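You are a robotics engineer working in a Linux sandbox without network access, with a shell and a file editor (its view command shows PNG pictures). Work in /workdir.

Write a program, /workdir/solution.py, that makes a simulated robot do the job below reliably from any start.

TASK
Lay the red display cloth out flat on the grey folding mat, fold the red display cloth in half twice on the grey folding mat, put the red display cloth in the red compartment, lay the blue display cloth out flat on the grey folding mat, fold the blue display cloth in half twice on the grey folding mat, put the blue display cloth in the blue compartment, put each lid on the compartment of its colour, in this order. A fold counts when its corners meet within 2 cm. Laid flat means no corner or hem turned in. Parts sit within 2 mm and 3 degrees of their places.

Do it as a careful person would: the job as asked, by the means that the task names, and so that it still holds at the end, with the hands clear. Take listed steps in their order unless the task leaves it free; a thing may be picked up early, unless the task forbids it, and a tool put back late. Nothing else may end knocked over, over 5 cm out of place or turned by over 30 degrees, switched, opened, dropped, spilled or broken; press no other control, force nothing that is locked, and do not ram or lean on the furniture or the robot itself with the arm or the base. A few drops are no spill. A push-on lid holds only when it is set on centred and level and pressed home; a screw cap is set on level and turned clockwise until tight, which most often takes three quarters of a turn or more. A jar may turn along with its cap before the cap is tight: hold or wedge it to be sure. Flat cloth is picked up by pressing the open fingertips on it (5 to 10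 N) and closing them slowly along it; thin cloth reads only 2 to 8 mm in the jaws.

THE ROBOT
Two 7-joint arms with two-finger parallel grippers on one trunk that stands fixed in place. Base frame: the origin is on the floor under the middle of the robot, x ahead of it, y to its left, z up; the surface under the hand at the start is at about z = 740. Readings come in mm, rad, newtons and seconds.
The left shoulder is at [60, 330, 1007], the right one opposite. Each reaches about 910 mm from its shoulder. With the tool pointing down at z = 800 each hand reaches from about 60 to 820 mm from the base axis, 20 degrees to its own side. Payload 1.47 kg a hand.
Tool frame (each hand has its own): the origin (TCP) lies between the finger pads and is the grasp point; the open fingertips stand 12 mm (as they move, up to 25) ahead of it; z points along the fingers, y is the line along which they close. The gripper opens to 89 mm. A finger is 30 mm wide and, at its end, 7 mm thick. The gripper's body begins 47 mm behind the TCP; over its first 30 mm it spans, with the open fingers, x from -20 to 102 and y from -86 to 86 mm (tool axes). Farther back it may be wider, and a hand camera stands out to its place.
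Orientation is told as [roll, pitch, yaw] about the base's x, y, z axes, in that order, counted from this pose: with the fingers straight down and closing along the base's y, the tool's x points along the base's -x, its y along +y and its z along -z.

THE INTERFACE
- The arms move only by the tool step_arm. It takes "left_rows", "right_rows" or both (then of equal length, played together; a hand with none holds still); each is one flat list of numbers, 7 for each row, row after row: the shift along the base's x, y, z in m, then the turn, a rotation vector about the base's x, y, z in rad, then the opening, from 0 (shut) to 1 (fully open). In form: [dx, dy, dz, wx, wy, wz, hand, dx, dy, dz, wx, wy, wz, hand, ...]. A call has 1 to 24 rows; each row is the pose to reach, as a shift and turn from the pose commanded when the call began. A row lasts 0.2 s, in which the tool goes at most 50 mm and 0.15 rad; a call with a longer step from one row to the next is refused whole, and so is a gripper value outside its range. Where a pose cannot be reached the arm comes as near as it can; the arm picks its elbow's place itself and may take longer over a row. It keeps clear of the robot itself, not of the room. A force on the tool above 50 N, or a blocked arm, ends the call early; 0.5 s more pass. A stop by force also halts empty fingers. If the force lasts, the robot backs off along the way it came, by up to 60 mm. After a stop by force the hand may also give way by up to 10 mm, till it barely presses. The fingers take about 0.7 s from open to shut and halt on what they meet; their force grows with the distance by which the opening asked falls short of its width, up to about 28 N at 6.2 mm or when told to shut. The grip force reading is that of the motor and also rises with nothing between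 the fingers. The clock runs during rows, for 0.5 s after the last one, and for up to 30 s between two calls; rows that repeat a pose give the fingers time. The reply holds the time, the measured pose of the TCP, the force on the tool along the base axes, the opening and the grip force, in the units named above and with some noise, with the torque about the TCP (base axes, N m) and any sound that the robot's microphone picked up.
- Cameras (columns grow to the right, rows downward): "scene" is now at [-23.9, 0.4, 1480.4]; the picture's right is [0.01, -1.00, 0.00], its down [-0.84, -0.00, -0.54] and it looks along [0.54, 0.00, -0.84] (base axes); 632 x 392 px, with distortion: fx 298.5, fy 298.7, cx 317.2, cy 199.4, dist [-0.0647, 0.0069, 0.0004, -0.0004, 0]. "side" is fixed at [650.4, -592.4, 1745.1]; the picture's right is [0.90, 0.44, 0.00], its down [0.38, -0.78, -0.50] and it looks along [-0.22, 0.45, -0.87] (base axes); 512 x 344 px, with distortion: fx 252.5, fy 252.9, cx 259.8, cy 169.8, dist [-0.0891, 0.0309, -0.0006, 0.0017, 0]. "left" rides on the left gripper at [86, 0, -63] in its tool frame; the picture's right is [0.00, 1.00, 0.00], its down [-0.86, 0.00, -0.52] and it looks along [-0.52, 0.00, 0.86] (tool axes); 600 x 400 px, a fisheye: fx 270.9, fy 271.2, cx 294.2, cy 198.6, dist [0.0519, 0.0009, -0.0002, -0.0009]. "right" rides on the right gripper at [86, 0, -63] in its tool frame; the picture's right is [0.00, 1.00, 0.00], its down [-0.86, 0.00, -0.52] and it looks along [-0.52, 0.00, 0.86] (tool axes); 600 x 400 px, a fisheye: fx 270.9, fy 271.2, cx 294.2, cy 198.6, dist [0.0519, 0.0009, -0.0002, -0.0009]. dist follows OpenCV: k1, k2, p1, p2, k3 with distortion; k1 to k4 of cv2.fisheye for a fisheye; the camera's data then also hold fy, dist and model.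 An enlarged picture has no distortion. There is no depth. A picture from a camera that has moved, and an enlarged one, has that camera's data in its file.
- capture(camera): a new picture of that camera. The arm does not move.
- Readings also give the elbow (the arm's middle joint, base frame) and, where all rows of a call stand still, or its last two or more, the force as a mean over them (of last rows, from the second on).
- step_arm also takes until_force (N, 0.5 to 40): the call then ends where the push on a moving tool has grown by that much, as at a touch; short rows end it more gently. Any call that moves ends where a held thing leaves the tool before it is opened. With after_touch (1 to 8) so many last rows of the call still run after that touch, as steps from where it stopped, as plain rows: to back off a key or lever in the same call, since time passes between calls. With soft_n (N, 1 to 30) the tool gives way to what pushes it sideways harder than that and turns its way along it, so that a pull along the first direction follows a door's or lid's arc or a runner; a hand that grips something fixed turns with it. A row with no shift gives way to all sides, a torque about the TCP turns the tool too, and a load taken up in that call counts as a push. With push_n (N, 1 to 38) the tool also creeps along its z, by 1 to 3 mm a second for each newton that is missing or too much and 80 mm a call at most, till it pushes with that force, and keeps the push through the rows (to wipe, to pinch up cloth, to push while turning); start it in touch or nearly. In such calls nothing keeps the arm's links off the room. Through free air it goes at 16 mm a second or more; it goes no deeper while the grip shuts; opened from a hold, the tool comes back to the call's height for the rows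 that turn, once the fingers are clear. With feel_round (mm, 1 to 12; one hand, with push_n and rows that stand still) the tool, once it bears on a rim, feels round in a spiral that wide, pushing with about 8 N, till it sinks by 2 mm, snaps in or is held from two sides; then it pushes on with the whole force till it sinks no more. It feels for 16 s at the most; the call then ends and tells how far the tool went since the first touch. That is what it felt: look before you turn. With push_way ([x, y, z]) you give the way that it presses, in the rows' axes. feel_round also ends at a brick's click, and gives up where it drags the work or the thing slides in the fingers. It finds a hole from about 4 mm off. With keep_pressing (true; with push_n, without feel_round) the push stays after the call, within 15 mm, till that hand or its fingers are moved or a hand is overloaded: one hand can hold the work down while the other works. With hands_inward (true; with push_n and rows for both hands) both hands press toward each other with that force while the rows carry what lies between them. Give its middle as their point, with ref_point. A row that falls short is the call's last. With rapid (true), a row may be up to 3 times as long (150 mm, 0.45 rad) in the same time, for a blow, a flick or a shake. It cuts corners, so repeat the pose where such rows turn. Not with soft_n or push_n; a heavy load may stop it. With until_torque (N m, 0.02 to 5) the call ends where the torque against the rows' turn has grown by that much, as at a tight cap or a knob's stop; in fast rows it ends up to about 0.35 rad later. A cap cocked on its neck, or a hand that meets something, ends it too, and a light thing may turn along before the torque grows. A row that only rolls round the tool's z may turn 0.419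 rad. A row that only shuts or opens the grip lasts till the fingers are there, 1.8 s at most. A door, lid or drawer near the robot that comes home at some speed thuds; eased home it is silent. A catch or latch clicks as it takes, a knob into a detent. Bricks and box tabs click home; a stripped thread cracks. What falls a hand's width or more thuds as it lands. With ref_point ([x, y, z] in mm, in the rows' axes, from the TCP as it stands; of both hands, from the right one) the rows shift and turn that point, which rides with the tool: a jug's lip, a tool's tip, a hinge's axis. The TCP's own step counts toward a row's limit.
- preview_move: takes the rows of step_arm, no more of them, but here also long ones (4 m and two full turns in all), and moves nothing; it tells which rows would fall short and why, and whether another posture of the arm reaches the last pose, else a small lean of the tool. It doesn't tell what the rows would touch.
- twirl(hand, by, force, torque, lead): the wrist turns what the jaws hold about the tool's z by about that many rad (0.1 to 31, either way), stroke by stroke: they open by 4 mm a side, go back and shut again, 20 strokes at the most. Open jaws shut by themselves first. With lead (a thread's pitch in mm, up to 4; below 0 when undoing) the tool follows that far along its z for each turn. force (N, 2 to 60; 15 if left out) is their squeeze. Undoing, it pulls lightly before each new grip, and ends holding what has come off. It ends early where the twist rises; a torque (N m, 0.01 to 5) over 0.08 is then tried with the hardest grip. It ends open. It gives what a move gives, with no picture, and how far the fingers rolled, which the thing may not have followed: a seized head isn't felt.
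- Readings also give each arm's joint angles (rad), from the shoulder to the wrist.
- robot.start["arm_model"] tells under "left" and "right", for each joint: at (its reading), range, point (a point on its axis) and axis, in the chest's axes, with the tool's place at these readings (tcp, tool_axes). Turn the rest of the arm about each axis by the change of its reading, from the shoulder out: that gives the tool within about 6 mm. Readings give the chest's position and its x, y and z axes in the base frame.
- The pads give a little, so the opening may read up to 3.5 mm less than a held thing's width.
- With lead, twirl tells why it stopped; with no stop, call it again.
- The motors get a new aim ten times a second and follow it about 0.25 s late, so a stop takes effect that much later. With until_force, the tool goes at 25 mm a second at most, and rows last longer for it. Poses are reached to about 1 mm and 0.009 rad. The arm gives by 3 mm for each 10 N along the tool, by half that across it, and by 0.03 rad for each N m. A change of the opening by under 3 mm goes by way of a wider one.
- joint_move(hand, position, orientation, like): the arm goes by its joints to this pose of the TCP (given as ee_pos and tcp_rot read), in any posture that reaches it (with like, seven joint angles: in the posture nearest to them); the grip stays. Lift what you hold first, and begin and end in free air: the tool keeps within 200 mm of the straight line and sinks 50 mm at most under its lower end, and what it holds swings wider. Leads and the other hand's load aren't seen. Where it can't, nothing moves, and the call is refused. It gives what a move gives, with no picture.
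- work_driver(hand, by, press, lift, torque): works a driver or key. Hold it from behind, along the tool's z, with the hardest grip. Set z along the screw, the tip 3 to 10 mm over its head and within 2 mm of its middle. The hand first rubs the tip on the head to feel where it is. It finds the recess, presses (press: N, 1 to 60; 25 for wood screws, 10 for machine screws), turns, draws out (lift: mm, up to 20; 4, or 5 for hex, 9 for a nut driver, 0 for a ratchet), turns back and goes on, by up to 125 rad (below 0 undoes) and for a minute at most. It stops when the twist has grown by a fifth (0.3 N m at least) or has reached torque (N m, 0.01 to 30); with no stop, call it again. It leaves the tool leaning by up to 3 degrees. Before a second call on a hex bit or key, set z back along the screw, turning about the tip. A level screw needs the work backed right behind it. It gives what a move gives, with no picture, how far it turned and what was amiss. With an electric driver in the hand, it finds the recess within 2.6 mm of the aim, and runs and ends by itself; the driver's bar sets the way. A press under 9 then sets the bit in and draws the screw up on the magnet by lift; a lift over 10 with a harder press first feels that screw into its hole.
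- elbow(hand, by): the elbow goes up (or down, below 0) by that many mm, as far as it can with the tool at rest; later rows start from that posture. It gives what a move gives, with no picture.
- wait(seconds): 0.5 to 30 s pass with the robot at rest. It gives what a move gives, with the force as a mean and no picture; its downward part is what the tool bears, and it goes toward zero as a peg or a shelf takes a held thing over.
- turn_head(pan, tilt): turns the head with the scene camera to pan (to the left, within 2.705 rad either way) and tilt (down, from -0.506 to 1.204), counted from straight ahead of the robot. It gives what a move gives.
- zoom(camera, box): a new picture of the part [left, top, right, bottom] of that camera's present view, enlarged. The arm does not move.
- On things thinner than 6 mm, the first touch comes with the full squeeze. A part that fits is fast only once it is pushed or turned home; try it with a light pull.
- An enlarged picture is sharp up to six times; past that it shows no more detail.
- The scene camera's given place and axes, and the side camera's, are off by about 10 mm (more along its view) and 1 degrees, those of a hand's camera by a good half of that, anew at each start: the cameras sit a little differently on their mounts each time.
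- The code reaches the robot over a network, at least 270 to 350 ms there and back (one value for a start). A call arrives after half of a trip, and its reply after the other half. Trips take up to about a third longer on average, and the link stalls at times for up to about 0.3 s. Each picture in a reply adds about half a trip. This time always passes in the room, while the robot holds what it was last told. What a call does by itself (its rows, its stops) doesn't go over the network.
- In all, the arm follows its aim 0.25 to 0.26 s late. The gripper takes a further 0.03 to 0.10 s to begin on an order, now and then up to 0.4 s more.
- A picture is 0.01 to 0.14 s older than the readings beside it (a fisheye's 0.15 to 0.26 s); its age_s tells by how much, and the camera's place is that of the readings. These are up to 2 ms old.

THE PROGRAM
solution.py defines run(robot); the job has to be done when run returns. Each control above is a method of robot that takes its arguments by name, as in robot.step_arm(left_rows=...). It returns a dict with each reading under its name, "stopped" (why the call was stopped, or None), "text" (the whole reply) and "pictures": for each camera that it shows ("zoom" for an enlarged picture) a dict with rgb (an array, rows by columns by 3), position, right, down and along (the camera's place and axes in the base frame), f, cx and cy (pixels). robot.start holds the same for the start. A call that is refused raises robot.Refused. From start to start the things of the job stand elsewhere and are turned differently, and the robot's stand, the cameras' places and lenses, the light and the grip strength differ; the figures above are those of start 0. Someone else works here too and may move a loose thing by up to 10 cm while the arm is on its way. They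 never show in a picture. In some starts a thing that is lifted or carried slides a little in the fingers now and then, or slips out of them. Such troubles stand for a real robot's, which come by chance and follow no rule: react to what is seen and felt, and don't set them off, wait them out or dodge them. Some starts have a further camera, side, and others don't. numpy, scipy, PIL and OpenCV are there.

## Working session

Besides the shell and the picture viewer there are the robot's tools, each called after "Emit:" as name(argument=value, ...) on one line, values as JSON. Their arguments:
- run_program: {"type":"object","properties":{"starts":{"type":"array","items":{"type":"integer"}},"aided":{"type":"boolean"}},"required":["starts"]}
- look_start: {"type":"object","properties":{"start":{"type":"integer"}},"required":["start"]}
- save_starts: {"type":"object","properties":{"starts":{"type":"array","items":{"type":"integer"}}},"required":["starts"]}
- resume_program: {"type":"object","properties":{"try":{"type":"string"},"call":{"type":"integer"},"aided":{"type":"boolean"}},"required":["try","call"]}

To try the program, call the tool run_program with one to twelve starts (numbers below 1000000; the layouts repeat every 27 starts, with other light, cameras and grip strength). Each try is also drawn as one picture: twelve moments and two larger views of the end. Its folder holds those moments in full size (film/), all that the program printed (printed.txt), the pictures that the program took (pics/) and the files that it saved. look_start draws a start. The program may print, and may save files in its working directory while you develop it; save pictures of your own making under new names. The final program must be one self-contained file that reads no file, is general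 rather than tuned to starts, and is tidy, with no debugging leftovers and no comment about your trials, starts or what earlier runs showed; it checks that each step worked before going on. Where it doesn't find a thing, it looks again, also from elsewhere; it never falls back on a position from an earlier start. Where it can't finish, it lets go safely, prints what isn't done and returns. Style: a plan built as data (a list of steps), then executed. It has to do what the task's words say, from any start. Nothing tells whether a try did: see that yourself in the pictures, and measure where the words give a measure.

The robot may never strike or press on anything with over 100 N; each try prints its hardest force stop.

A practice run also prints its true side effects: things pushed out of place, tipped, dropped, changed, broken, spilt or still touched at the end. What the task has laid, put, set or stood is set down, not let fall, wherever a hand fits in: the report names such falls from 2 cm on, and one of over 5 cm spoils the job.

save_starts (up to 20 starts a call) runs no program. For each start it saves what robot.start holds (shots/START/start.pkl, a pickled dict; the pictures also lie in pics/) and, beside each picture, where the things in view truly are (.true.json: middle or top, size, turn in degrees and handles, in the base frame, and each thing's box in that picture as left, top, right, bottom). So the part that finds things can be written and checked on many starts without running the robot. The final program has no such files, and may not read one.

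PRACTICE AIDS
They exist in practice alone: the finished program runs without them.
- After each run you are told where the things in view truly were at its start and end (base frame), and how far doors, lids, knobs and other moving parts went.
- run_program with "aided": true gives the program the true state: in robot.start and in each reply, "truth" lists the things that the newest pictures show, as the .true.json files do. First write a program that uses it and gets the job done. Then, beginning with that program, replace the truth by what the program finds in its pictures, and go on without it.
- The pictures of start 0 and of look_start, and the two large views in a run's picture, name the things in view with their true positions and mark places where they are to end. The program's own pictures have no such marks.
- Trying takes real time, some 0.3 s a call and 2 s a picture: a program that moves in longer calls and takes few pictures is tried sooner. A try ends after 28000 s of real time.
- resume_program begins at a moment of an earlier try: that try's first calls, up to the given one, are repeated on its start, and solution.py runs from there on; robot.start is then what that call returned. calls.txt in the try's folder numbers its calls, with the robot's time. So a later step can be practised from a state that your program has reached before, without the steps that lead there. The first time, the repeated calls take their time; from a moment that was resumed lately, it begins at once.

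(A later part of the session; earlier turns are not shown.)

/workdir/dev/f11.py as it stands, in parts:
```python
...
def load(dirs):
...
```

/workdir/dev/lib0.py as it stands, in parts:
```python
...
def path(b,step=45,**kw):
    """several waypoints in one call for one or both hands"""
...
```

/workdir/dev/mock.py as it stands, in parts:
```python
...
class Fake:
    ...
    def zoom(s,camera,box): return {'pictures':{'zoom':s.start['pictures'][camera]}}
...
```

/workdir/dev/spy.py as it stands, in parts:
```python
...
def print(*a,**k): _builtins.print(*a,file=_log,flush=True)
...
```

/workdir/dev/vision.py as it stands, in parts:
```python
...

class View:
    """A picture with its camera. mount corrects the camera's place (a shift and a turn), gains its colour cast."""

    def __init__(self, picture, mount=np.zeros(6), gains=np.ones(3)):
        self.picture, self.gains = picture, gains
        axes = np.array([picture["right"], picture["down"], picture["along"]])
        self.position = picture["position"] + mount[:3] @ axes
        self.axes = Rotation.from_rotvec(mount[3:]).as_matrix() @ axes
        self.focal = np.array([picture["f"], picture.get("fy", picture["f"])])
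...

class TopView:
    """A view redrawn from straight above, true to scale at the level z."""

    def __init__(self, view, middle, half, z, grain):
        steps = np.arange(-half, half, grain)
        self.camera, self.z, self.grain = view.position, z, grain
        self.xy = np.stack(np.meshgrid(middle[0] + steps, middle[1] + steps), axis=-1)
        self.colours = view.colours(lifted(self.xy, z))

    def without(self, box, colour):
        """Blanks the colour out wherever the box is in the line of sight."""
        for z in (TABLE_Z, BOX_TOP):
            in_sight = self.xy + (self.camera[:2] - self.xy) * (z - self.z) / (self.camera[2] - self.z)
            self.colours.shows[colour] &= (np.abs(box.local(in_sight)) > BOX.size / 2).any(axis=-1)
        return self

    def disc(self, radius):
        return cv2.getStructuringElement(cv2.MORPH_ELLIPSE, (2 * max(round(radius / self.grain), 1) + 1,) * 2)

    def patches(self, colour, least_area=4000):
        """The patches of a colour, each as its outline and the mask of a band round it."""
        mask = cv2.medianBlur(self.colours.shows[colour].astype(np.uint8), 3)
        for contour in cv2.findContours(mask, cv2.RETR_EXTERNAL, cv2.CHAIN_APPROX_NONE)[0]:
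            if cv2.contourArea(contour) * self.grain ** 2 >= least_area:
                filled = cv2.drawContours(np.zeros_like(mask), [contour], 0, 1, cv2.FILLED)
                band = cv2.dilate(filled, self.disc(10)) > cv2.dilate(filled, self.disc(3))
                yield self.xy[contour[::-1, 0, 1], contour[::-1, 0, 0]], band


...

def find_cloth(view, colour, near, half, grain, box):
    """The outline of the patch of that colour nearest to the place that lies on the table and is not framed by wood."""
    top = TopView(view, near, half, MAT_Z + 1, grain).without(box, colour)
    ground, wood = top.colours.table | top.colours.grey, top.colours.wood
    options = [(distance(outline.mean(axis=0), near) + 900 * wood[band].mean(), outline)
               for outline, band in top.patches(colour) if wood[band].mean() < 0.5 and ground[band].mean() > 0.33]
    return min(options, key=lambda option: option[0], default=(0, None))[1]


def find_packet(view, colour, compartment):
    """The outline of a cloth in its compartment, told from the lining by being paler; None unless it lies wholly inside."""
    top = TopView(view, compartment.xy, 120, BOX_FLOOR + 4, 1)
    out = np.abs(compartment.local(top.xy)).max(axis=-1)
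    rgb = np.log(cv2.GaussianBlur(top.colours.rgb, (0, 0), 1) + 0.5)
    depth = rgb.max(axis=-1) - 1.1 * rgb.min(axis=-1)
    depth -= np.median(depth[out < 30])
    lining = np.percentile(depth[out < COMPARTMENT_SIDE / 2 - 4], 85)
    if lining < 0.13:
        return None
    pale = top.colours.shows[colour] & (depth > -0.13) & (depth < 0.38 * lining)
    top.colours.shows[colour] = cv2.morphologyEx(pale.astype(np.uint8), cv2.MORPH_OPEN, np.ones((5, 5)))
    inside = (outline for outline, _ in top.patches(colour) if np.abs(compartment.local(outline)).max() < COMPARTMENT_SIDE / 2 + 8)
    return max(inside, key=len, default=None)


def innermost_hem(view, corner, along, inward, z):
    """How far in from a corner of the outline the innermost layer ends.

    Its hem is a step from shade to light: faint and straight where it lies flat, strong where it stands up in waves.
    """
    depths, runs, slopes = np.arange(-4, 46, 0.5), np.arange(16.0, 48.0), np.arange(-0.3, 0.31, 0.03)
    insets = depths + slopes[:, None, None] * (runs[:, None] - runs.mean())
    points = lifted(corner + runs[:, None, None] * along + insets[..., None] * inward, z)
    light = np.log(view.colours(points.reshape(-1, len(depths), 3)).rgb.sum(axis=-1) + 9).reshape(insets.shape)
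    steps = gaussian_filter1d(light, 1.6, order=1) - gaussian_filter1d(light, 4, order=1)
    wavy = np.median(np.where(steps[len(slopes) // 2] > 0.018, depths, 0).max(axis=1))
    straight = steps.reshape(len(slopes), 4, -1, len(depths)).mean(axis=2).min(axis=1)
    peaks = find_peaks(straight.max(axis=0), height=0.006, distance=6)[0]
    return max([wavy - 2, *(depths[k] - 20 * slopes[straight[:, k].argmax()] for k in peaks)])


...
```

Emit:
run_program(starts=[100,105,110,115,120,125,130,135,140,145], aided=false)

```text
start 100: the program ran to its end; ended at 1323 s after 479 calls; force stops 0; side effects: none; picture: runs/065_start100/film.png
truly, at the start (base frame, mm): red display cloth middle [352.0, 232.0, 758.0], its own corners [[381.0, 215.0, 742.0], [377.0, 164.0, 747.0], [293.0, 129.0, 741.0], [340.0, 291.0, 759.0]], 22% lying open; grey folding mat top [440.0, -114.0, 742.0], turned -90.0 degrees; red compartment top [337.0, -397.0, 746.0], turned -90.0 degrees; blue display cloth middle [625.0, 154.0, 760.0], its own corners [[588.0, 178.0, 741.0], [612.0, 235.0, 750.0], [668.0, 257.0, 745.0], [571.0, 105.0, 779.0]], 22% lying open; blue compartment top [513.0, -397.0, 746.0], turned -90.0 degrees; red box lid middle [528.0, -625.0, 756.0], turned -89.0 degrees; blue box lid middle [317.0, -595.0, 756.0], turned -95.0 degrees; cloth box middle [425.0, -397.0, 762.0], turned -90.0 degrees
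truly, at the end (base frame, mm): red display cloth middle [338.0, -398.0, 752.0], its own corners [[271.0, -345.0, 748.0], [280.0, -344.0, 747.0], [279.0, -337.0, 762.0], [271.0, -342.0, 753.0]], 25% lying open; grey folding mat top [440.0, -114.0, 742.0], turned -90.0 degrees; red compartment top [337.0, -397.0, 746.0], turned -90.0 degrees; blue display cloth middle [509.0, -401.0, 752.0], its own corners [[446.0, -342.0, 748.0], [449.0, -343.0, 747.0], [452.0, -338.0, 757.0], [446.0, -342.0, 753.0]], 25% lying open; blue compartment top [513.0, -397.0, 746.0], turned -90.0 degrees; red box lid middle [336.0, -397.0, 794.0], turned -90.0 degrees; blue box lid middle [512.0, -397.0, 794.0], turned -90.0 degrees; cloth box middle [425.0, -397.0, 762.0], turned -90.0 degrees
Done: find the mat and the box.
Trying again: the cloth is not in the fingers.
Done: lay the red cloth out flat on the mat.
Done: fold the red cloth in half.
Done: fold the red cloth in half again.
Done: put the red cloth in the red compartment.
Trying again: the cloth is not in the fingers.
Done: lay the blue cloth out flat on the mat.
Could not fold the blue cloth in half: the corners of the blue cloth are 26 mm apart.
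Done: lay the blue cloth out flat on the mat.
Could not fold the blue cloth in half: the corners of the blue cloth are 26 mm apart.
Done: lay the blue cloth out flat on the mat.
Could not fold the blue cloth in half: the corners of the blue cloth are 22 mm apart.
Done: lay the blue cloth out flat on the mat.
Done: fold the blue cloth in half.
Done: fold the blue cloth in half again.
Done: put the blue cloth in the blue compartment.
Done: put the red lid on the red compartment.
Done: put the blue lid on the blue compartment.

start 105: the program ran to its end; ended at 801 s after 315 calls; force stops 0; side effects: none; picture: runs/065_start105/film.png
truly, at the start (base frame, mm): red display cloth middle [389.0, 294.0, 758.0], its own corners [[435.0, 299.0, 742.0], [474.0, 261.0, 756.0], [387.0, 181.0, 741.0], [339.0, 359.0, 741.0]], 28% lying open; grey folding mat top [490.0, -14.0, 742.0], turned -90.0 degrees; red compartment top [387.0, -297.0, 746.0], turned -90.0 degrees; blue display cloth middle [557.0, 285.0, 759.0], its own corners [[528.0, 309.0, 741.0], [558.0, 370.0, 742.0], [564.0, 375.0, 741.0], [601.0, 183.0, 743.0]], 30% lying open; blue compartment top [563.0, -297.0, 746.0], turned -90.0 degrees; red box lid middle [729.0, -517.0, 756.0], turned -11.0 degrees; blue box lid middle [448.0, -540.0, 756.0], turned 176.0 degrees; cloth box middle [475.0, -297.0, 762.0], turned -90.0 degrees
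truly, at the end (base frame, mm): red display cloth middle [383.0, -295.0, 752.0], its own corners [[324.0, -230.0, 749.0], [327.0, -238.0, 764.0], [319.0, -239.0, 754.0], [323.0, -235.0, 750.0]], 26% lying open; grey folding mat top [490.0, -14.0, 742.0], turned -90.0 degrees; red compartment top [387.0, -297.0, 746.0], turned -90.0 degrees; blue display cloth middle [558.0, -295.0, 752.0], its own corners [[499.0, -240.0, 750.0], [482.0, -245.0, 747.0], [486.0, -250.0, 756.0], [506.0, -238.0, 750.0]], 25% lying open; blue compartment top [563.0, -296.0, 746.0], turned -90.0 degrees; red box lid middle [386.0, -297.0, 794.0], turned 0.0 degrees; blue box lid middle [562.0, -296.0, 794.0], turned -180.0 degrees; cloth box middle [475.0, -296.0, 762.0], turned -90.0 degrees
Done: find the mat and the box.
Done: lay the red cloth out flat on the mat.
Done: fold the red cloth in half.
Done: fold the red cloth in half again.
Done: put the red cloth in the red compartment.
Done: lay the blue cloth out flat on the mat.
Could not fold the blue cloth in half: the corners of the blue cloth are 25 mm apart.
Done: lay the blue cloth out flat on the mat.
Done: fold the blue cloth in half.
Done: fold the blue cloth in half again.
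Done: put the blue cloth in the blue compartment.
Done: put the red lid on the red compartment.
Done: put the blue lid on the blue compartment.

start 110: the program ran to its end; ended at 5123 s after 1786 calls; force stops 0; side effects: none; picture: runs/065_start110/film.png
truly, at the start (base frame, mm): red display cloth middle [585.0, 423.0, 760.0], its own corners [[606.0, 408.0, 741.0], [622.0, 351.0, 760.0], [584.0, 317.0, 741.0], [546.0, 505.0, 741.0]], 21% lying open; grey folding mat top [640.0, 86.0, 742.0], turned -90.0 degrees; red compartment top [537.0, -197.0, 746.0], turned -90.0 degrees; blue display cloth middle [784.0, 397.0, 758.0], its own corners [[757.0, 434.0, 742.0], [774.0, 485.0, 758.0], [900.0, 467.0, 741.0], [766.0, 307.0, 742.0]], 31% lying open; blue compartment top [713.0, -197.0, 746.0], turned -90.0 degrees; red box lid middle [824.0, -422.0, 756.0], turned -76.0 degrees; blue box lid middle [568.0, -455.0, 756.0], turned -102.0 degrees; cloth box middle [625.0, -197.0, 762.0], turned -90.0 degrees
truly, at the end (base frame, mm): red display cloth middle [547.0, -194.0, 753.0], its own corners [[497.0, -125.0, 750.0], [502.0, -125.0, 751.0], [494.0, -121.0, 760.0], [510.0, -128.0, 766.0]], 25% lying open; grey folding mat top [640.0, 86.0, 742.0], turned -90.0 degrees; red compartment top [537.0, -194.0, 746.0], turned -90.0 degrees; blue display cloth middle [709.0, -189.0, 752.0], its own corners [[644.0, -128.0, 762.0], [650.0, -136.0, 747.0], [644.0, -137.0, 750.0], [641.0, -130.0, 748.0]], 25% lying open; blue compartment top [713.0, -195.0, 746.0], turned -90.0 degrees; red box lid middle [536.0, -194.0, 794.0], turned -90.0 degrees; blue box lid middle [713.0, -195.0, 794.0], turned -90.0 degrees; cloth box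 middle [625.0, -195.0, 762.0], turned -90.0 degrees
at on the mat.
Done: fold the red cloth in half.
Could not fold the red cloth in half again: the corners of the red cloth are 25 mm apart.
Done: lay the red cloth out flat on the mat.
Done: fold the red cloth in half.
Trying again: the hem has bunched up in the fingers.
Could not fold the red cloth in half again: the corners of the red cloth are 19 mm apart.
Could not lay the red cloth out flat on the mat: the red cloth does not come flat.
Trying again: a move ended early: stopped in row 4 (right hand): the held thing left the tool; the commanded pose is now the measured one.
Trying again: a move ended early: stopped in row 10 (left hand): the held thing left the tool; the commanded pose is now the measured one.
Could not lay the red cloth out flat on the mat: the red cloth does not come flat.
Done: lay the red cloth out flat on the mat.
Done: fold the red cloth in half.
Could not fold the red cloth in half again: the corners of the red cloth are 21 mm apart.
Done: lay the red cloth out flat on the mat.
Done: fold the red cloth in half.
Done: fold the red cloth in half again.
Could not put the red cloth in the red compartment: the corners of the red cloth are 18 mm apart.
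Done: lay the red cloth out flat on the mat.
Done: fold the red cloth in half.
Could not fold the red cloth in half again: the corners of the red cloth are 23 mm apart.
Done: lay the red cloth out flat on the mat.
Done: fold the red cloth in half.
Done: fold the red cloth in half again.
Could not put the red cloth in the red compartment: the corners of the red cloth are 21 mm apart.
Trying again: the cloth is not in the fingers.
Done: lay the red cloth out flat on the mat.
Done: fold the red cloth in half.
Done: fold the red cloth in half again.
Done: put the red cloth in the red compartment.
Trying again: the cloth is not in the fingers.
Done: lay the blue cloth out flat on the mat.
Done: fold the blue cloth in half.
Could not fold the blue cloth in half again: the corners of the blue cloth are 26 mm apart.
Done: lay the blue cloth out flat on the mat.
Trying again: the cloth is not in the fingers.
Done: fold the blue cloth in half.
Done: fold the blue cloth in half again.
Done: put the blue cloth in the blue compartment.
Could not put the red lid on the red compartment: a move ended early: stopped in row 15 (right hand): the held thing left the tool; the commanded pose is now the measured one.
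Done: put the red lid on the red compartment.
Done: put the blue lid on the blue compartment.

start 115: the program ran to its end; ended at 966 s after 356 calls; force stops 0; side effects: none; picture: runs/065_start115/film.png
truly, at the start (base frame, mm): red display cloth middle [454.0, 285.0, 757.0], its own corners [[509.0, 307.0, 748.0], [535.0, 261.0, 749.0], [439.0, 168.0, 742.0], [398.0, 334.0, 750.0]], 28% lying open; grey folding mat top [590.0, -14.0, 742.0], turned -90.0 degrees; red compartment top [487.0, -297.0, 746.0], turned -90.0 degrees; blue display cloth middle [695.0, 297.0, 760.0], its own corners [[644.0, 315.0, 743.0], [667.0, 377.0, 751.0], [770.0, 373.0, 742.0], [736.0, 212.0, 741.0]], 28% lying open; blue compartment top [663.0, -297.0, 746.0], turned -90.0 degrees; red box lid middle [759.0, -505.0, 756.0], turned -95.0 degrees; blue box lid middle [522.0, -520.0, 756.0], turned -79.0 degrees
truly, at the end (base frame, mm): red display cloth middle [489.0, -302.0, 753.0], its own corners [[437.0, -237.0, 756.0], [432.0, -241.0, 757.0], [427.0, -243.0, 749.0], [431.0, -243.0, 747.0]], 25% lying open; grey folding mat top [590.0, -14.0, 742.0], turned -90.0 degrees; red compartment top [486.0, -297.0, 746.0], turned -90.0 degrees; blue display cloth middle [655.0, -293.0, 751.0], its own corners [[581.0, -248.0, 747.0], [582.0, -246.0, 751.0], [583.0, -254.0, 758.0], [591.0, -240.0, 747.0]], 25% lying open; blue compartment top [662.0, -297.0, 746.0], turned -90.0 degrees; red box lid middle [485.0, -296.0, 794.0], turned -90.0 degrees; blue box lid middle [661.0, -297.0, 794.0], turned -90.0 degrees; cloth box middle [574.0, -297.0, 762.0], turned -90.0 degrees
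Done: find the mat and the box.
Trying again: the cloth is not in the fingers.
Done: lay the red cloth out flat on the mat.
Done: fold the red cloth in half.
Could not fold the red cloth in half again: the corners of the red cloth are 21 mm apart.
Done: lay the red cloth out flat on the mat.
Done: fold the red cloth in half.
Trying again: the hem has bunched up in the fingers.
Trying again: the hem has bunched up in the fingers.
Done: fold the red cloth in half again.
Done: put the red cloth in the red compartment.
Done: lay the blue cloth out flat on the mat.
Done: fold the blue cloth in half.
Done: fold the blue cloth in half again.
Done: put the blue cloth in the blue compartment.
Could not put the red lid on the red compartment: the red lid was not carried: stopped in row 10 (right hand): the held thing left the tool; the commanded pose is now the measured one.
Done: put the red lid on the red compartment.
Done: put the blue lid on the blue compartment.

start 120: the program ran to its end; ended at 2091 s after 768 calls; force stops 0; side effects: none; picture: runs/065_start120/film.png
truly, at the start (base frame, mm): red display cloth middle [513.0, 293.0, 756.0], its own corners [[529.0, 293.0, 742.0], [522.0, 239.0, 741.0], [473.0, 188.0, 741.0], [581.0, 354.0, 760.0]], 28% lying open; grey folding mat top [540.0, -14.0, 742.0], turned -90.0 degrees; red compartment top [437.0, -297.0, 746.0], turned -90.0 degrees; blue display cloth middle [613.0, 294.0, 760.0], its own corners [[590.0, 311.0, 741.0], [587.0, 373.0, 762.0], [635.0, 382.0, 741.0], [531.0, 275.0, 768.0]], 23% lying open; blue compartment top [613.0, -297.0, 746.0], turned -90.0 degrees; red box lid middle [723.0, -538.0, 756.0], turned -145.0 degrees; blue box lid middle [469.0, -505.0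, 756.0], turned -87.0 degrees; cloth box middle [525.0, -297.0, 762.0], turned -90.0 degrees
truly, at the end (base frame, mm): red display cloth middle [441.0, -305.0, 751.0], its own corners [[387.0, -244.0, 747.0], [454.0, -301.0, 753.0], [363.0, -252.0, 750.0], [386.0, -250.0, 750.0]], 27% lying open; grey folding mat top [540.0, -14.0, 742.0], turned -90.0 degrees; red compartment top [437.0, -296.0, 746.0], turned -90.0 degrees; blue display cloth middle [617.0, -306.0, 753.0], its own corners [[563.0, -242.0, 754.0], [566.0, -243.0, 766.0], [557.0, -248.0, 750.0], [563.0, -248.0, 752.0]], 24% lying open; blue compartment top [613.0, -296.0, 746.0], turned -90.0 degrees; red box lid middle [438.0, -296.0, 794.0], turned -180.0 degrees; blue box lid middle [613.0, -295.0, 794.0], turned -90.0 degrees; cloth box middle [525.0, -296.0, 762.0], turned -90.0 degrees
Done: find the mat and the box.
Done: lay the red cloth out flat on the mat.
Done: fold the red cloth in half.
Could not fold the red cloth in half again: the red cloth does not lie in four.
Done: lay the red cloth out flat on the mat.
Could not fold the red cloth in half: the red cloth does not lie in half.
Done: lay the red cloth out flat on the mat.
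Done: fold the red cloth in half.
Done: fold the red cloth in half again.
Done: put the red cloth in the red compartment.
Done: lay the blue cloth out flat on the mat.
Done: fold the blue cloth in half.
Done: fold the blue cloth in half again.
Could not put the blue cloth in the blue compartment: the corners of the blue cloth are 16 mm apart.
Done: lay the blue cloth out flat on the mat.
Done: fold the blue cloth in half.
Could not fold the blue cloth in half again: the corners of the blue cloth are 29 mm apart.
Done: lay the blue cloth out flat on the mat.
Done: fold the blue cloth in half.
Done: fold the blue cloth in half again.
Could not put the blue cloth in the blue compartment: the corners of the blue cloth are 28 mm apart.
Done: lay the blue cloth out flat on the mat.
Done: fold the blue cloth in half.
Could not fold the blue cloth in half again: the corners of the blue cloth are 21 mm apart.
Done: lay the blue cloth out flat on the mat.
Done: fold the blue cloth in half.
Done: fold the blue cloth in half again.
Done: put the blue cloth in the blue compartment.
Done: put the red lid on the red compartment.
Done: put the blue lid on the blue compartment.

start 125: the program ran to its end; ended at 2310 s after 825 calls; force stops 0; side effects: none; picture: runs/065_start125/film.png
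truly, at the start (base frame, mm): red display cloth middle [357.0, 250.0, 757.0], its own corners [[415.0, 264.0, 743.0], [439.0, 208.0, 741.0], [390.0, 131.0, 761.0], [260.0, 303.0, 741.0]], 37% lying open; grey folding mat top [490.0, -14.0, 742.0], turned -90.0 degrees; red compartment top [387.0, -297.0, 746.0], turned -90.0 degrees; blue display cloth middle [639.0, 256.0, 759.0], its own corners [[607.0, 273.0, 741.0], [618.0, 333.0, 754.0], [672.0, 357.0, 763.0], [559.0, 261.0, 741.0]], 25% lying open; blue compartment top [563.0, -297.0, 746.0], turned -90.0 degrees; red box lid middle [736.0, -549.0, 756.0], turned 4.0 degrees; blue box lid middle [399.0, -511.0, 756.0], turned 92.0 degrees; cloth box middle [475.0, -297.0, 762.0], turned -90.0 degrees
truly, at the end (base frame, mm): red display cloth middle [387.0, -297.0, 751.0], its own corners [[322.0, -243.0, 748.0], [328.0, -239.0, 747.0], [329.0, -236.0, 759.0], [323.0, -239.0, 755.0]], 25% lying open; grey folding mat top [490.0, -14.0, 742.0], turned -90.0 degrees; red compartment top [387.0, -297.0, 746.0], turned -90.0 degrees; blue display cloth middle [563.0, -290.0, 751.0], its own corners [[507.0, -228.0, 747.0], [504.0, -239.0, 758.0], [503.0, -229.0, 752.0], [505.0, -229.0, 750.0]], 24% lying open; blue compartment top [563.0, -297.0, 746.0], turned -90.0 degrees; red box lid middle [387.0, -297.0, 794.0], turned 0.0 degrees; blue box lid middle [562.0, -296.0, 794.0], turned 90.0 degrees; cloth box middle [475.0, -297.0, 762.0], turned -90.0 degrees
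Done: find the mat and the box.
Done: lay the red cloth out flat on the mat.
Done: fold the red cloth in half.
Done: fold the red cloth in half again.
Done: put the red cloth in the red compartment.
Done: lay the blue cloth out flat on the mat.
Done: fold the blue cloth in half.
Done: fold the blue cloth in half again.
Could not put the blue cloth in the blue compartment: the corners of the blue cloth are 13 mm apart.
Done: lay the blue cloth out flat on the mat.
Done: fold the blue cloth in half.
Could not fold the blue cloth in half again: the corners of the blue cloth are 26 mm apart.
Done: lay the blue cloth out flat on the mat.
Done: fold the blue cloth in half.
Could not fold the blue cloth in half again: the corners of the blue cloth are 21 mm apart.
Done: lay the blue cloth out flat on the mat.
Done: fold the blue cloth in half.
Could not fold the blue cloth in half again: the corners of the blue cloth are 15 mm apart.
Trying again: the cloth is not in the fingers.
Trying again: the cloth is not in the fingers.
Done: lay the blue cloth out flat on the mat.
Could not fold the blue cloth in half: the blue cloth does not lie in half.
Done: lay the blue cloth out flat on the mat.
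Could not fold the blue cloth in half: the corners of the blue cloth are 17 mm apart.
Done: lay the blue cloth out flat on the mat.
Trying again: the hem has bunched up in the fingers.
Done: fold the blue cloth in half.
Could not fold the blue cloth in half again: the corners of the blue cloth are 16 mm apart.
Done: lay the blue cloth out flat on the mat.
Done: fold the blue cloth in half.
Done: fold the blue cloth in half again.
Done: put the blue cloth in the blue compartment.
Done: put the red lid on the red compartment.
Could not put the blue lid on the blue compartment: the blue lid has moved.
Done: put the blue lid on the blue compartment.

start 130: the program ran to its end; ended at 3654 s after 1279 calls; force stops 0; side effects: none; picture: runs/065_start130/film.png
truly, at the start (base frame, mm): red display cloth middle [437.0, 264.0, 757.0], its own corners [[451.0, 260.0, 742.0], [477.0, 213.0, 748.0], [414.0, 140.0, 745.0], [514.0, 341.0, 741.0]], 28% lying open; grey folding mat top [490.0, -14.0, 742.0], turned -90.0 degrees; red compartment top [387.0, -297.0, 746.0], turned -90.0 degrees; blue display cloth middle [594.0, 302.0, 762.0], its own corners [[572.0, 318.0, 742.0], [572.0, 380.0, 757.0], [615.0, 408.0, 742.0], [553.0, 237.0, 768.0]], 19% lying open; blue compartment top [563.0, -297.0, 746.0], turned -90.0 degrees; red box lid middle [694.0, -547.0, 756.0], turned 107.0 degrees; blue box lid middle [452.0, -535.0, 756.0], turned -114.0 degrees; cloth box middle [475.0, -297.0, 762.0], turned -90.0 degrees
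truly, at the end (base frame, mm): red display cloth middle [381.0, -296.0, 753.0], its own corners [[320.0, -246.0, 762.0], [320.0, -248.0, 759.0], [313.0, -243.0, 758.0], [321.0, -233.0, 747.0]], 26% lying open; grey folding mat top [490.0, -14.0, 742.0], turned -90.0 degrees; red compartment top [387.0, -297.0, 746.0], turned -90.0 degrees; blue display cloth middle [555.0, -299.0, 751.0], its own corners [[485.0, -247.0, 755.0], [491.0, -246.0, 758.0], [492.0, -245.0, 760.0], [495.0, -241.0, 747.0]], 25% lying open; blue compartment top [563.0, -297.0, 746.0], turned -90.0 degrees; red box lid middle [387.0, -296.0, 794.0], turned 90.0 degrees; blue box lid middle [562.0, -296.0, 794.0], turned -90.0 degrees; cloth box middle [475.0, -297.0, 762.0], turned -90.0 degrees
f.
Could not fold the red cloth in half again: the red cloth does not lie in four.
Trying again: the cloth is not in the fingers.
Done: lay the red cloth out flat on the mat.
Done: fold the red cloth in half.
Done: fold the red cloth in half again.
Could not put the red cloth in the red compartment: the red cloth does not lie folded in its compartment.
Done: lay the red cloth out flat on the mat.
Done: fold the red cloth in half.
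Done: fold the red cloth in half again.
Could not put the red cloth in the red compartment: the corners of the red cloth are 25 mm apart.
Done: lay the red cloth out flat on the mat.
Done: fold the red cloth in half.
Could not fold the red cloth in half again: the corners of the red cloth are 27 mm apart.
Trying again: the cloth is not in the fingers.
Trying again: the cloth is not in the fingers.
Done: lay the red cloth out flat on the mat.
Could not fold the red cloth in half: the corners of the red cloth are 20 mm apart.
Trying again: the cloth is not in the fingers.
Done: lay the red cloth out flat on the mat.
Done: fold the red cloth in half.
Done: fold the red cloth in half again.
Done: put the red cloth in the red compartment.
Done: lay the blue cloth out flat on the mat.
Done: fold the blue cloth in half.
Done: fold the blue cloth in half again.
Could not put the blue cloth in the blue compartment: the corners of the blue cloth are 15 mm apart.
Done: lay the blue cloth out flat on the mat.
Done: fold the blue cloth in half.
Could not fold the blue cloth in half again: the corners of the blue cloth are 19 mm apart.
Done: lay the blue cloth out flat on the mat.
Done: fold the blue cloth in half.
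Could not fold the blue cloth in half again: the corners of the blue cloth are 49 mm apart.
Done: lay the blue cloth out flat on the mat.
Trying again: the cloth is not in the fingers.
Done: fold the blue cloth in half.
Could not fold the blue cloth in half again: the corners of the blue cloth are 19 mm apart.
Done: lay the blue cloth out flat on the mat.
Done: fold the blue cloth in half.
Could not fold the blue cloth in half again: the corners of the blue cloth are 17 mm apart.
Trying again: the cloth is not in the fingers.
Done: lay the blue cloth out flat on the mat.
Trying again: the cloth is not in the fingers.
Done: fold the blue cloth in half.
Done: fold the blue cloth in half again.
Done: put the blue cloth in the blue compartment.
Done: put the red lid on the red compartment.
Done: put the blue lid on the blue compartment.

start 135: the program ran to its end; ended at 1465 s after 594 calls; force stops 0; side effects: none; picture: runs/065_start135/film.png
truly, at the start (base frame, mm): red display cloth middle [363.0, 348.0, 761.0], its own corners [[402.0, 351.0, 743.0], [421.0, 288.0, 744.0], [406.0, 251.0, 743.0], [281.0, 377.0, 742.0]], 24% lying open; grey folding mat top [440.0, 86.0, 742.0], turned -90.0 degrees; red compartment top [337.0, -197.0, 746.0], turned -90.0 degrees; blue display cloth middle [593.0, 397.0, 760.0], its own corners [[570.0, 419.0, 741.0], [584.0, 476.0, 759.0], [686.0, 464.0, 745.0], [530.0, 369.0, 760.0]], 22% lying open; blue compartment top [513.0, -197.0, 746.0], turned -90.0 degrees; red box lid middle [592.0, -411.0, 756.0], turned 166.0 degrees; blue box lid middle [346.0, -426.0, 756.0], turned -175.0 degrees; cloth box middle [425.0, -197.0, 762.0], turned -90.0 degrees
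truly, at the end (base frame, mm): red display cloth middle [343.0, -198.0, 753.0], its own corners [[286.0, -140.0, 747.0], [288.0, -139.0, 756.0], [276.0, -139.0, 758.0], [290.0, -143.0, 768.0]], 26% lying open; grey folding mat top [440.0, 86.0, 742.0], turned -90.0 degrees; red compartment top [337.0, -196.0, 746.0], turned -90.0 degrees; blue display cloth middle [519.0, -204.0, 752.0], its own corners [[459.0, -138.0, 759.0], [534.0, -206.0, 764.0], [463.0, -141.0, 750.0], [462.0, -142.0, 755.0]], 25% lying open; blue compartment top [513.0, -196.0, 746.0], turned -90.0 degrees; red box lid middle [336.0, -196.0, 794.0], turned 180.0 degrees; blue box lid middle [512.0, -197.0, 794.0], turned 180.0 degrees; cloth box middle [425.0, -196.0, 762.0], turned -90.0 degrees
Done: find the mat and the box.
Trying again: the cloth is not in the fingers.
Trying again: the cloth is not in the fingers.
Trying again: the cloth is not in the fingers.
Trying again: the hands would meet.
Trying again: the cloth is not in the fingers.
Could not lay the red cloth out flat on the mat: the red cloth does not come flat.
Done: lay the red cloth out flat on the mat.
Done: fold the red cloth in half.
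Could not fold the red cloth in half again: the corners of the red cloth are 15 mm apart.
Done: lay the red cloth out flat on the mat.
Done: fold the red cloth in half.
Trying again: the hem has bunched up in the fingers.
Trying again: the hem has bunched up in the fingers.
Done: fold the red cloth in half again.
Done: put the red cloth in the red compartment.
Trying again: the cloth is not in the fingers.
Done: lay the blue cloth out flat on the mat.
Done: fold the blue cloth in half.
Done: fold the blue cloth in half again.
Done: put the blue cloth in the blue compartment.
Done: put the red lid on the red compartment.
Done: put the blue lid on the blue compartment.

start 140: the program ran to its end; ended at 2003 s after 707 calls; force stops 0; side effects: none; picture: runs/065_start140/film.png
truly, at the start (base frame, mm): red display cloth middle [469.0, 234.0, 756.0], its own corners [[496.0, 223.0, 742.0], [491.0, 168.0, 749.0], [411.0, 131.0, 748.0], [556.0, 242.0, 741.0]], 25% lying open; grey folding mat top [490.0, -64.0, 742.0], turned -90.0 degrees; red compartment top [387.0, -347.0, 746.0], turned -90.0 degrees; blue display cloth middle [595.0, 196.0, 758.0], its own corners [[572.0, 228.0, 743.0], [578.0, 294.0, 762.0], [623.0, 293.0, 749.0], [649.0, 103.0, 743.0]], 28% lying open; blue compartment top [563.0, -347.0, 746.0], turned -90.0 degrees; red box lid middle [761.0, -580.0, 756.0], turned -136.0 degrees; blue box lid middle [466.0, -611.0, 756.0], turned 5.0 degrees; cloth box middle [475.0, -347.0, 762.0], turned -90.0 degrees
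truly, at the end (base frame, mm): red display cloth middle [387.0, -344.0, 752.0], its own corners [[323.0, -291.0, 751.0], [331.0, -288.0, 751.0], [318.0, -293.0, 763.0], [317.0, -293.0, 762.0]], 26% lying open; grey folding mat top [490.0, -64.0, 742.0], turned -90.0 degrees; red compartment top [387.0, -346.0, 746.0], turned -90.0 degrees; blue display cloth middle [558.0, -338.0, 752.0], its own corners [[491.0, -284.0, 761.0], [488.0, -294.0, 756.0], [492.0, -291.0, 755.0], [496.0, -279.0, 755.0]], 26% lying open; blue compartment top [563.0, -347.0, 746.0], turned -90.0 degrees; red box lid middle [387.0, -346.0, 794.0], turned 180.0 degrees; blue box lid middle [562.0, -346.0, 794.0], turned 0.0 degrees; cloth box middle [475.0, -346.0, 762.0], turned -90.0 degrees
Done: find the mat and the box.
Trying again: the cloth is not in the fingers.
Done: lay the red cloth out flat on the mat.
Done: fold the red cloth in half.
Could not fold the red cloth in half again: the red cloth does not lie in four.
Trying again: the cloth is not in the fingers.
Done: lay the red cloth out flat on the mat.
Could not fold the red cloth in half: the corners of the red cloth are 20 mm apart.
Done: lay the red cloth out flat on the mat.
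Could not fold the red cloth in half: the corners of the red cloth are 21 mm apart.
Done: lay the red cloth out flat on the mat.
Done: fold the red cloth in half.
Done: fold the red cloth in half again.
Done: put the red cloth in the red compartment.
Done: lay the blue cloth out flat on the mat.
Done: fold the blue cloth in half.
Could not fold the blue cloth in half again: the corners of the blue cloth are 14 mm apart.
Trying again: the cloth is not in the fingers.
Trying again: the hands would meet.
Done: lay the blue cloth out flat on the mat.
Done: fold the blue cloth in half.
Trying again: the hem has bunched up in the fingers.
Done: fold the blue cloth in half again.
Done: put the blue cloth in the blue compartment.
Done: put the red lid on the red compartment.
Done: put the blue lid on the blue compartment.

start 145: the program ran to its end; ended at 2804 s after 1007 calls; force stops 0; side effects: none; picture: runs/065_start145/film.png
truly, at the start (base frame, mm): red display cloth middle [549.0, 368.0, 761.0], its own corners [[581.0, 349.0, 742.0], [617.0, 303.0, 763.0], [580.0, 278.0, 741.0], [485.0, 436.0, 741.0]], 24% lying open; grey folding mat top [640.0, 86.0, 742.0], turned -90.0 degrees; red compartment top [537.0, -197.0, 746.0], turned -90.0 degrees; blue display cloth middle [738.0, 389.0, 758.0], its own corners [[718.0, 401.0, 741.0], [737.0, 468.0, 758.0], [784.0, 467.0, 741.0], [662.0, 401.0, 741.0]], 22% lying open; blue compartment top [713.0, -197.0, 746.0], turned -90.0 degrees; red box lid middle [789.0, -476.0, 756.0], turned 94.0 degrees; blue box lid middle [559.0, -432.0, 756.0], turned -129.0 degrees; cloth box middle [625.0, -197.0, 762.0], turned -90.0 degrees
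truly, at the end (base frame, mm): red display cloth middle [539.0, -192.0, 752.0], its own corners [[474.0, -133.0, 756.0], [485.0, -135.0, 756.0], [491.0, -122.0, 752.0], [490.0, -127.0, 761.0]], 25% lying open; grey folding mat top [640.0, 86.0, 742.0], turned -90.0 degrees; red compartment top [536.0, -197.0, 746.0], turned -90.0 degrees; blue display cloth middle [711.0, -190.0, 751.0], its own corners [[644.0, -142.0, 761.0], [645.0, -135.0, 749.0], [646.0, -132.0, 748.0], [659.0, -126.0, 751.0]], 27% lying open; blue compartment top [712.0, -197.0, 746.0], turned -90.0 degrees; red box lid middle [535.0, -196.0, 794.0], turned 90.0 degrees; blue box lid middle [712.0, -196.0, 794.0], turned -90.0 degrees; cloth box middle [624.0, -197.0, 762.0], turned -90.0 degrees
Done: find the mat and the box.
Done: lay the red cloth out flat on the mat.
Could not fold the red cloth in half: the corners of the red cloth are 20 mm apart.
Trying again: the cloth is not in the fingers.
Done: lay the red cloth out flat on the mat.
Done: fold the red cloth in half.
Done: fold the red cloth in half again.
Could not put the red cloth in the red compartment: the corners of the red cloth are 23 mm apart.
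Done: lay the red cloth out flat on the mat.
Done: fold the red cloth in half.
Done: fold the red cloth in half again.
Done: put the red cloth in the red compartment.
Done: lay the blue cloth out flat on the mat.
Done: fold the blue cloth in half.
Done: fold the blue cloth in half again.
Could not put the blue cloth in the blue compartment: the corners of the blue cloth are 16 mm apart.
Done: lay the blue cloth out flat on the mat.
Done: fold the blue cloth in half.
Done: fold the blue cloth in half again.
Could not put the blue cloth in the blue compartment: the corners of the blue cloth are 28 mm apart.
Done: lay the blue cloth out flat on the mat.
Done: fold the blue cloth in half.
Could not fold the blue cloth in half again: the corners of the blue cloth are 17 mm apart.
Trying again: the cloth is not in the fingers.
Done: lay the blue cloth out flat on the mat.
Done: fold the blue cloth in half.
Could not fold the blue cloth in half again: the corners of the blue cloth are 36 mm apart.
Trying again: the cloth lies out of reach.
Trying again: the cloth lies out of reach.
Done: lay the blue cloth out flat on the mat.
Done: fold the blue cloth in half.
Done: fold the blue cloth in half again.
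Done: put the blue cloth in the blue compartment.
Could not put the red lid on the red compartment: the red lid has moved.
Could not put the red lid on the red compartment: the red lid was not carried: stopped in row 11 (right hand): the held thing left the tool; the commanded pose is now the measured one.
Done: put the red lid on the red compartment.
Could not put the blue lid on the blue compartment: the blue lid was not carried: stopped in row 14 (right hand): the held thing left the tool; the commanded pose is now the measured one.
Could not put the blue lid on the blue compartment: the blue lid's knob was missed.
Done: put the blue lid on the blue compartment.
```

```bash
cd /workdir; cat > /tmp/a.py <<'EOF'
import json,glob,os,pickle,numpy as np,cv2
out={}
for d in sorted(glob.glob('runs/065_*'))+sorted(glob.glob('runs/06[34]_*')):
    L=[]
    for j in sorted(glob.glob(d+'/pics/*zoom.json'),key=lambda p:int(os.path.basename(p).split('_')[0])):
        c=json.load(open(j));p=np.array(c['position']);a=np.array(c['along'])
        if abs(p[2]-1070)<22 and a[2]<-.8: L.append((j,(p+a*(745-p[2])/a[2])[:2].round(),p.round()))
    out[d]=L
pickle.dump(out,open('/tmp/looks.pkl','wb'))
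for d in('runs/065_start120','runs/065_start135'):
    print(d);[print(os.path.basename(j),g,p) for j,g,p in out[d]]
print(c.keys(),{d[-12:]:len(v) for d,v in out.items()})
ims=[]
for d,sl in(('runs/065_start120',slice(0,4)),('runs/065_start135',slice(-4,None))):
    row=[]
    for j,g,p in out[d][sl]:
        im=cv2.resize(cv2.imread(j[:-5]+'.png'),(480,440));cv2.putText(im,d[-3:]+' '+os.path.basename(j),(5,20),0,.6,(255,255,255),2);row.append(im)
    ims.append(np.hstack(row))
cv2.imwrite('/tmp/s.png',np.vstack(ims))
EOF
timeout 40 python3 /tmp/a.py; grep -n "" dev/vision.py | sed -n '1,400p' | awk -F: '{print}' | grep -n -E "^[0-9]+:(class|def) " | cut -d: -f2-; python3 - <<'EOF'
import re
s=open('/workdir/dev/vision.py').read()
for n in('class View','class TopView','def find_packet','def innermost_hem','def find_cloth'):
    m=re.search(r'^'+n+r'\b.*?(?=^\S)',s[s.index(n):]+'\nx',re.S|re.M)
    i=s.index(n);j=s.find('\n\n\n',i);print(s[i:j],'\n')
EOF
```

```text
runs/065_start120
133_zoom.json [510. 148.] [ 522.   77. 1068.]
295_zoom.json [495. 159.] [ 512.   86. 1068.]
299_zoom.json [500. 151.] [ 515.   80. 1069.]
312_zoom.json [ 350. -297.] [ 454. -250. 1069.]
406_zoom.json [516. 111.] [ 521.   43. 1068.]
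410_zoom.json [511. 104.] [ 532.   48. 1073.]
423_zoom.json [ 523. -296.] [ 566. -256. 1068.]
510_zoom.json [520. 124.] [ 526.   56. 1068.]
558_zoom.json [520. 154.] [ 518.   70. 1072.]
562_zoom.json [523. 145.] [ 533.   73. 1072.]
575_zoom.json [ 527. -295.] [ 570. -252. 1069.]
677_zoom.json [509. 136.] [ 520.   66. 1070.]
767_zoom.json [503. 136.] [ 514.   64. 1070.]
771_zoom.json [503. 129.] [ 513.   59. 1070.]
784_zoom.json [ 529. -295.] [ 572. -254. 1069.]
runs/065_start135
341_zoom.json [483. 218.] [ 485.  116. 1068.]
431_zoom.json [475. 223.] [ 478.  121. 1069.]
435_zoom.json [477. 225.] [ 481.  121. 1070.]
447_zoom.json [ 247. -188.] [ 347. -123. 1070.]
526_zoom.json [479. 216.] [ 492.  127. 1069.]
530_zoom.json [479. 218.] [ 492.  129. 1070.]
542_zoom.json [ 427. -192.] [ 469. -149. 1069.]
dict_keys(['position', 'right', 'down', 'along', 'f', 'cx', 'cy', 'age_s']) {'065_start100': 6, '065_start105': 6, '065_start110': 21, '065_start115': 7, '065_start120': 15, '065_start125': 13, '065_start130': 22, '065_start135': 7, '065_start140': 8, '065_start145': 17, '/063_start57': 5, '/063_start61': 9, '/063_start62': 4, '/063_start63': 6, '/063_start64': 3, '/063_start65': 10, '/063_start67': 13, '/063_start69': 10, '/063_start70': 3, '/063_start72': 6, '/063_start75': 5, '/063_start77': 10, '/064_start78': 9, '/064_start79': 4, '/064_start80': 0, '/064_start81': 8, '/064_start82': 8, '/064_start83': 3, '/064_start84': 5, '/064_start85': 5, '/064_start86': 10, '/064_start87': 5, '/064_start93': 3, '/064_start95': 0}
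5:class Spot:
22:def ring(xy, radius, z=TABLE_Z):
26:def lifted(xy, z):
31:class View:
77:class Colours:
94:class TopView:
123:def enclosing(outline):
129:class Edges:
161:class Block:
190:def lid_inlay(colour):
194:def find_mat(view):
210:def framed_squares(top, colour):
218:def find_box(view, near):
227:class Lid:
261:def find_lid(view, colour, near, z):
272:def find_cloth(view, colour, near, half, grain, box):
281:def find_packet(view, colour, compartment):
297:def innermost_hem(view, corner, along, inward, z):
313:def squared_corner(points, yaw, outward):
319:def find_corner(view, colour, near, yaw, outward, box):
328:class Eyes:
class View:
    """A picture with its camera. mount corrects the camera's place (a shift and a turn), gains its colour cast."""

    def __init__(self, picture, mount=np.zeros(6), gains=np.ones(3)):
        self.picture, self.gains = picture, gains
        axes = np.array([picture["right"], picture["down"], picture["along"]])
        self.position = picture["position"] + mount[:3] @ axes
        self.axes = Rotation.from_rotvec(mount[3:]).as_matrix() @ axes
        self.focal = np.array([picture["f"], picture.get("fy", picture["f"])])
        self.centre = np.array([picture["cx"], picture["cy"]])
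        self.fisheye = picture.get("model") == "fisheye"
        self.distortion = np.array(picture.get("dist", np.zeros(5)), float)

    def pixels(self, points):
        seen = (points - self.position) @ self.axes.T
        flat = seen[..., :2] / np.maximum(seen[..., 2:], 1.0)
        radius = np.linalg.norm(flat, axis=-1, keepdims=True) + 1e-9
        if self.fisheye:
            angle = np.arctan(radius)
            bent = flat / radius * angle * np.polyval([*self.distortion[::-1], 1], angle ** 2)
        else:
            k1, k2, p1, p2, k3 = self.distortion
            square = np.minimum(radius, 1.6) ** 2
            bent = flat * (np.polyval([k3, k2, k1, 1], square) + 2 * flat @ [[p2], [p1]]) + square * [p2, p1]
        return bent * self.focal + self.centre

    def colours(self, points):
        """The colours seen at a grid of points; black outside the picture."""
        pixels = np.clip(self.pixels(points), -9, 9999).astype(np.float32)
        return Colours(cv2.remap(self.picture["rgb"].astype(np.float32), pixels, None, cv2.INTER_LINEAR) * self.gains)

    def relative_to(self, middle, turn):
        """The same view, told in the frame of a thing that stands at the middle with that turn."""
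        view = copy(self)
        view.position, view.axes = turn.inv().apply(self.position - middle), turn.inv().apply(self.axes)
        return view

    def rays(self, points):
        return (points - self.position) @ self.axes.T

    def hits(self, rays, z):
        """Where rays given in the camera's axes meet the level z."""
        ways = rays @ self.axes
        return self.position[:2] + ways[:, :2] * ((z - self.position[2]) / ways[:, 2])[:, None] 

class TopView:
    """A view redrawn from straight above, true to scale at the level z."""

    def __init__(self, view, middle, half, z, grain):
        steps = np.arange(-half, half, grain)
        self.camera, self.z, self.grain = view.position, z, grain
        self.xy = np.stack(np.meshgrid(middle[0] + steps, middle[1] + steps), axis=-1)
        self.colours = view.colours(lifted(self.xy, z))

    def without(self, box, colour):
        """Blanks the colour out wherever the box is in the line of sight."""
        for z in (TABLE_Z, BOX_TOP):
            in_sight = self.xy + (self.camera[:2] - self.xy) * (z - self.z) / (self.camera[2] - self.z)
            self.colours.shows[colour] &= (np.abs(box.local(in_sight)) > BOX.size / 2).any(axis=-1)
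        return self

    def disc(self, radius):
        return cv2.getStructuringElement(cv2.MORPH_ELLIPSE, (2 * max(round(radius / self.grain), 1) + 1,) * 2)

    def patches(self, colour, least_area=4000):
        """The patches of a colour, each as its outline and the mask of a band round it."""
        mask = cv2.medianBlur(self.colours.shows[colour].astype(np.uint8), 3)
        for contour in cv2.findContours(mask, cv2.RETR_EXTERNAL, cv2.CHAIN_APPROX_NONE)[0]:
            if cv2.contourArea(contour) * self.grain ** 2 >= least_area:
                filled = cv2.drawContours(np.zeros_like(mask), [contour], 0, 1, cv2.FILLED)
                band = cv2.dilate(filled, self.disc(10)) > cv2.dilate(filled, self.disc(3))
                yield self.xy[contour[::-1, 0, 1], contour[::-1, 0, 0]], band 

def find_packet(view, colour, compartment):
    """The outline of a cloth in its compartment, told from the lining by being paler; None unless it lies wholly inside."""
    top = TopView(view, compartment.xy, 120, BOX_FLOOR + 4, 1)
    out = np.abs(compartment.local(top.xy)).max(axis=-1)
    rgb = np.log(cv2.GaussianBlur(top.colours.rgb, (0, 0), 1) + 0.5)
    depth = rgb.max(axis=-1) - 1.1 * rgb.min(axis=-1)
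    depth -= np.median(depth[out < 30])
    lining = np.percentile(depth[out < COMPARTMENT_SIDE / 2 - 4], 85)
    if lining < 0.13:
        return None
    pale = top.colours.shows[colour] & (depth > -0.13) & (depth < 0.38 * lining)
    top.colours.shows[colour] = cv2.morphologyEx(pale.astype(np.uint8), cv2.MORPH_OPEN, np.ones((5, 5)))
    inside = (outline for outline, _ in top.patches(colour) if np.abs(compartment.local(outline)).max() < COMPARTMENT_SIDE / 2 + 8)
    return max(inside, key=len, default=None) 

def innermost_hem(view, corner, along, inward, z):
    """How far in from a corner of the outline the innermost layer ends.

    Its hem is a step from shade to light: faint and straight where it lies flat, strong where it stands up in waves.
    """
    depths, runs, slopes = np.arange(-4, 46, 0.5), np.arange(16.0, 48.0), np.arange(-0.3, 0.31, 0.03)
    insets = depths + slopes[:, None, None] * (runs[:, None] - runs.mean())
    points = lifted(corner + runs[:, None, None] * along + insets[..., None] * inward, z)
    light = np.log(view.colours(points.reshape(-1, len(depths), 3)).rgb.sum(axis=-1) + 9).reshape(insets.shape)
    steps = gaussian_filter1d(light, 1.6, order=1) - gaussian_filter1d(light, 4, order=1)
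    wavy = np.median(np.where(steps[len(slopes) // 2] > 0.018, depths, 0).max(axis=1))
    straight = steps.reshape(len(slopes), 4, -1, len(depths)).mean(axis=2).min(axis=1)
    peaks = find_peaks(straight.max(axis=0), height=0.006, distance=6)[0]
    return max([wavy - 2, *(depths[k] - 20 * slopes[straight[:, k].argmax()] for k in peaks)]) 

def find_cloth(view, colour, near, half, grain, box):
    """The outline of the patch of that colour nearest to the place that lies on the table and is not framed by wood."""
    top = TopView(view, near, half, MAT_Z + 1, grain).without(box, colour)
    ground, wood = top.colours.table | top.colours.grey, top.colours.wood
    options = [(distance(outline.mean(axis=0), near) + 900 * wood[band].mean(), outline)
               for outline, band in top.patches(colour) if wood[band].mean() < 0.5 and ground[band].mean() > 0.33]
    return min(options, key=lambda option: option[0], default=(0, None))[1] 
```

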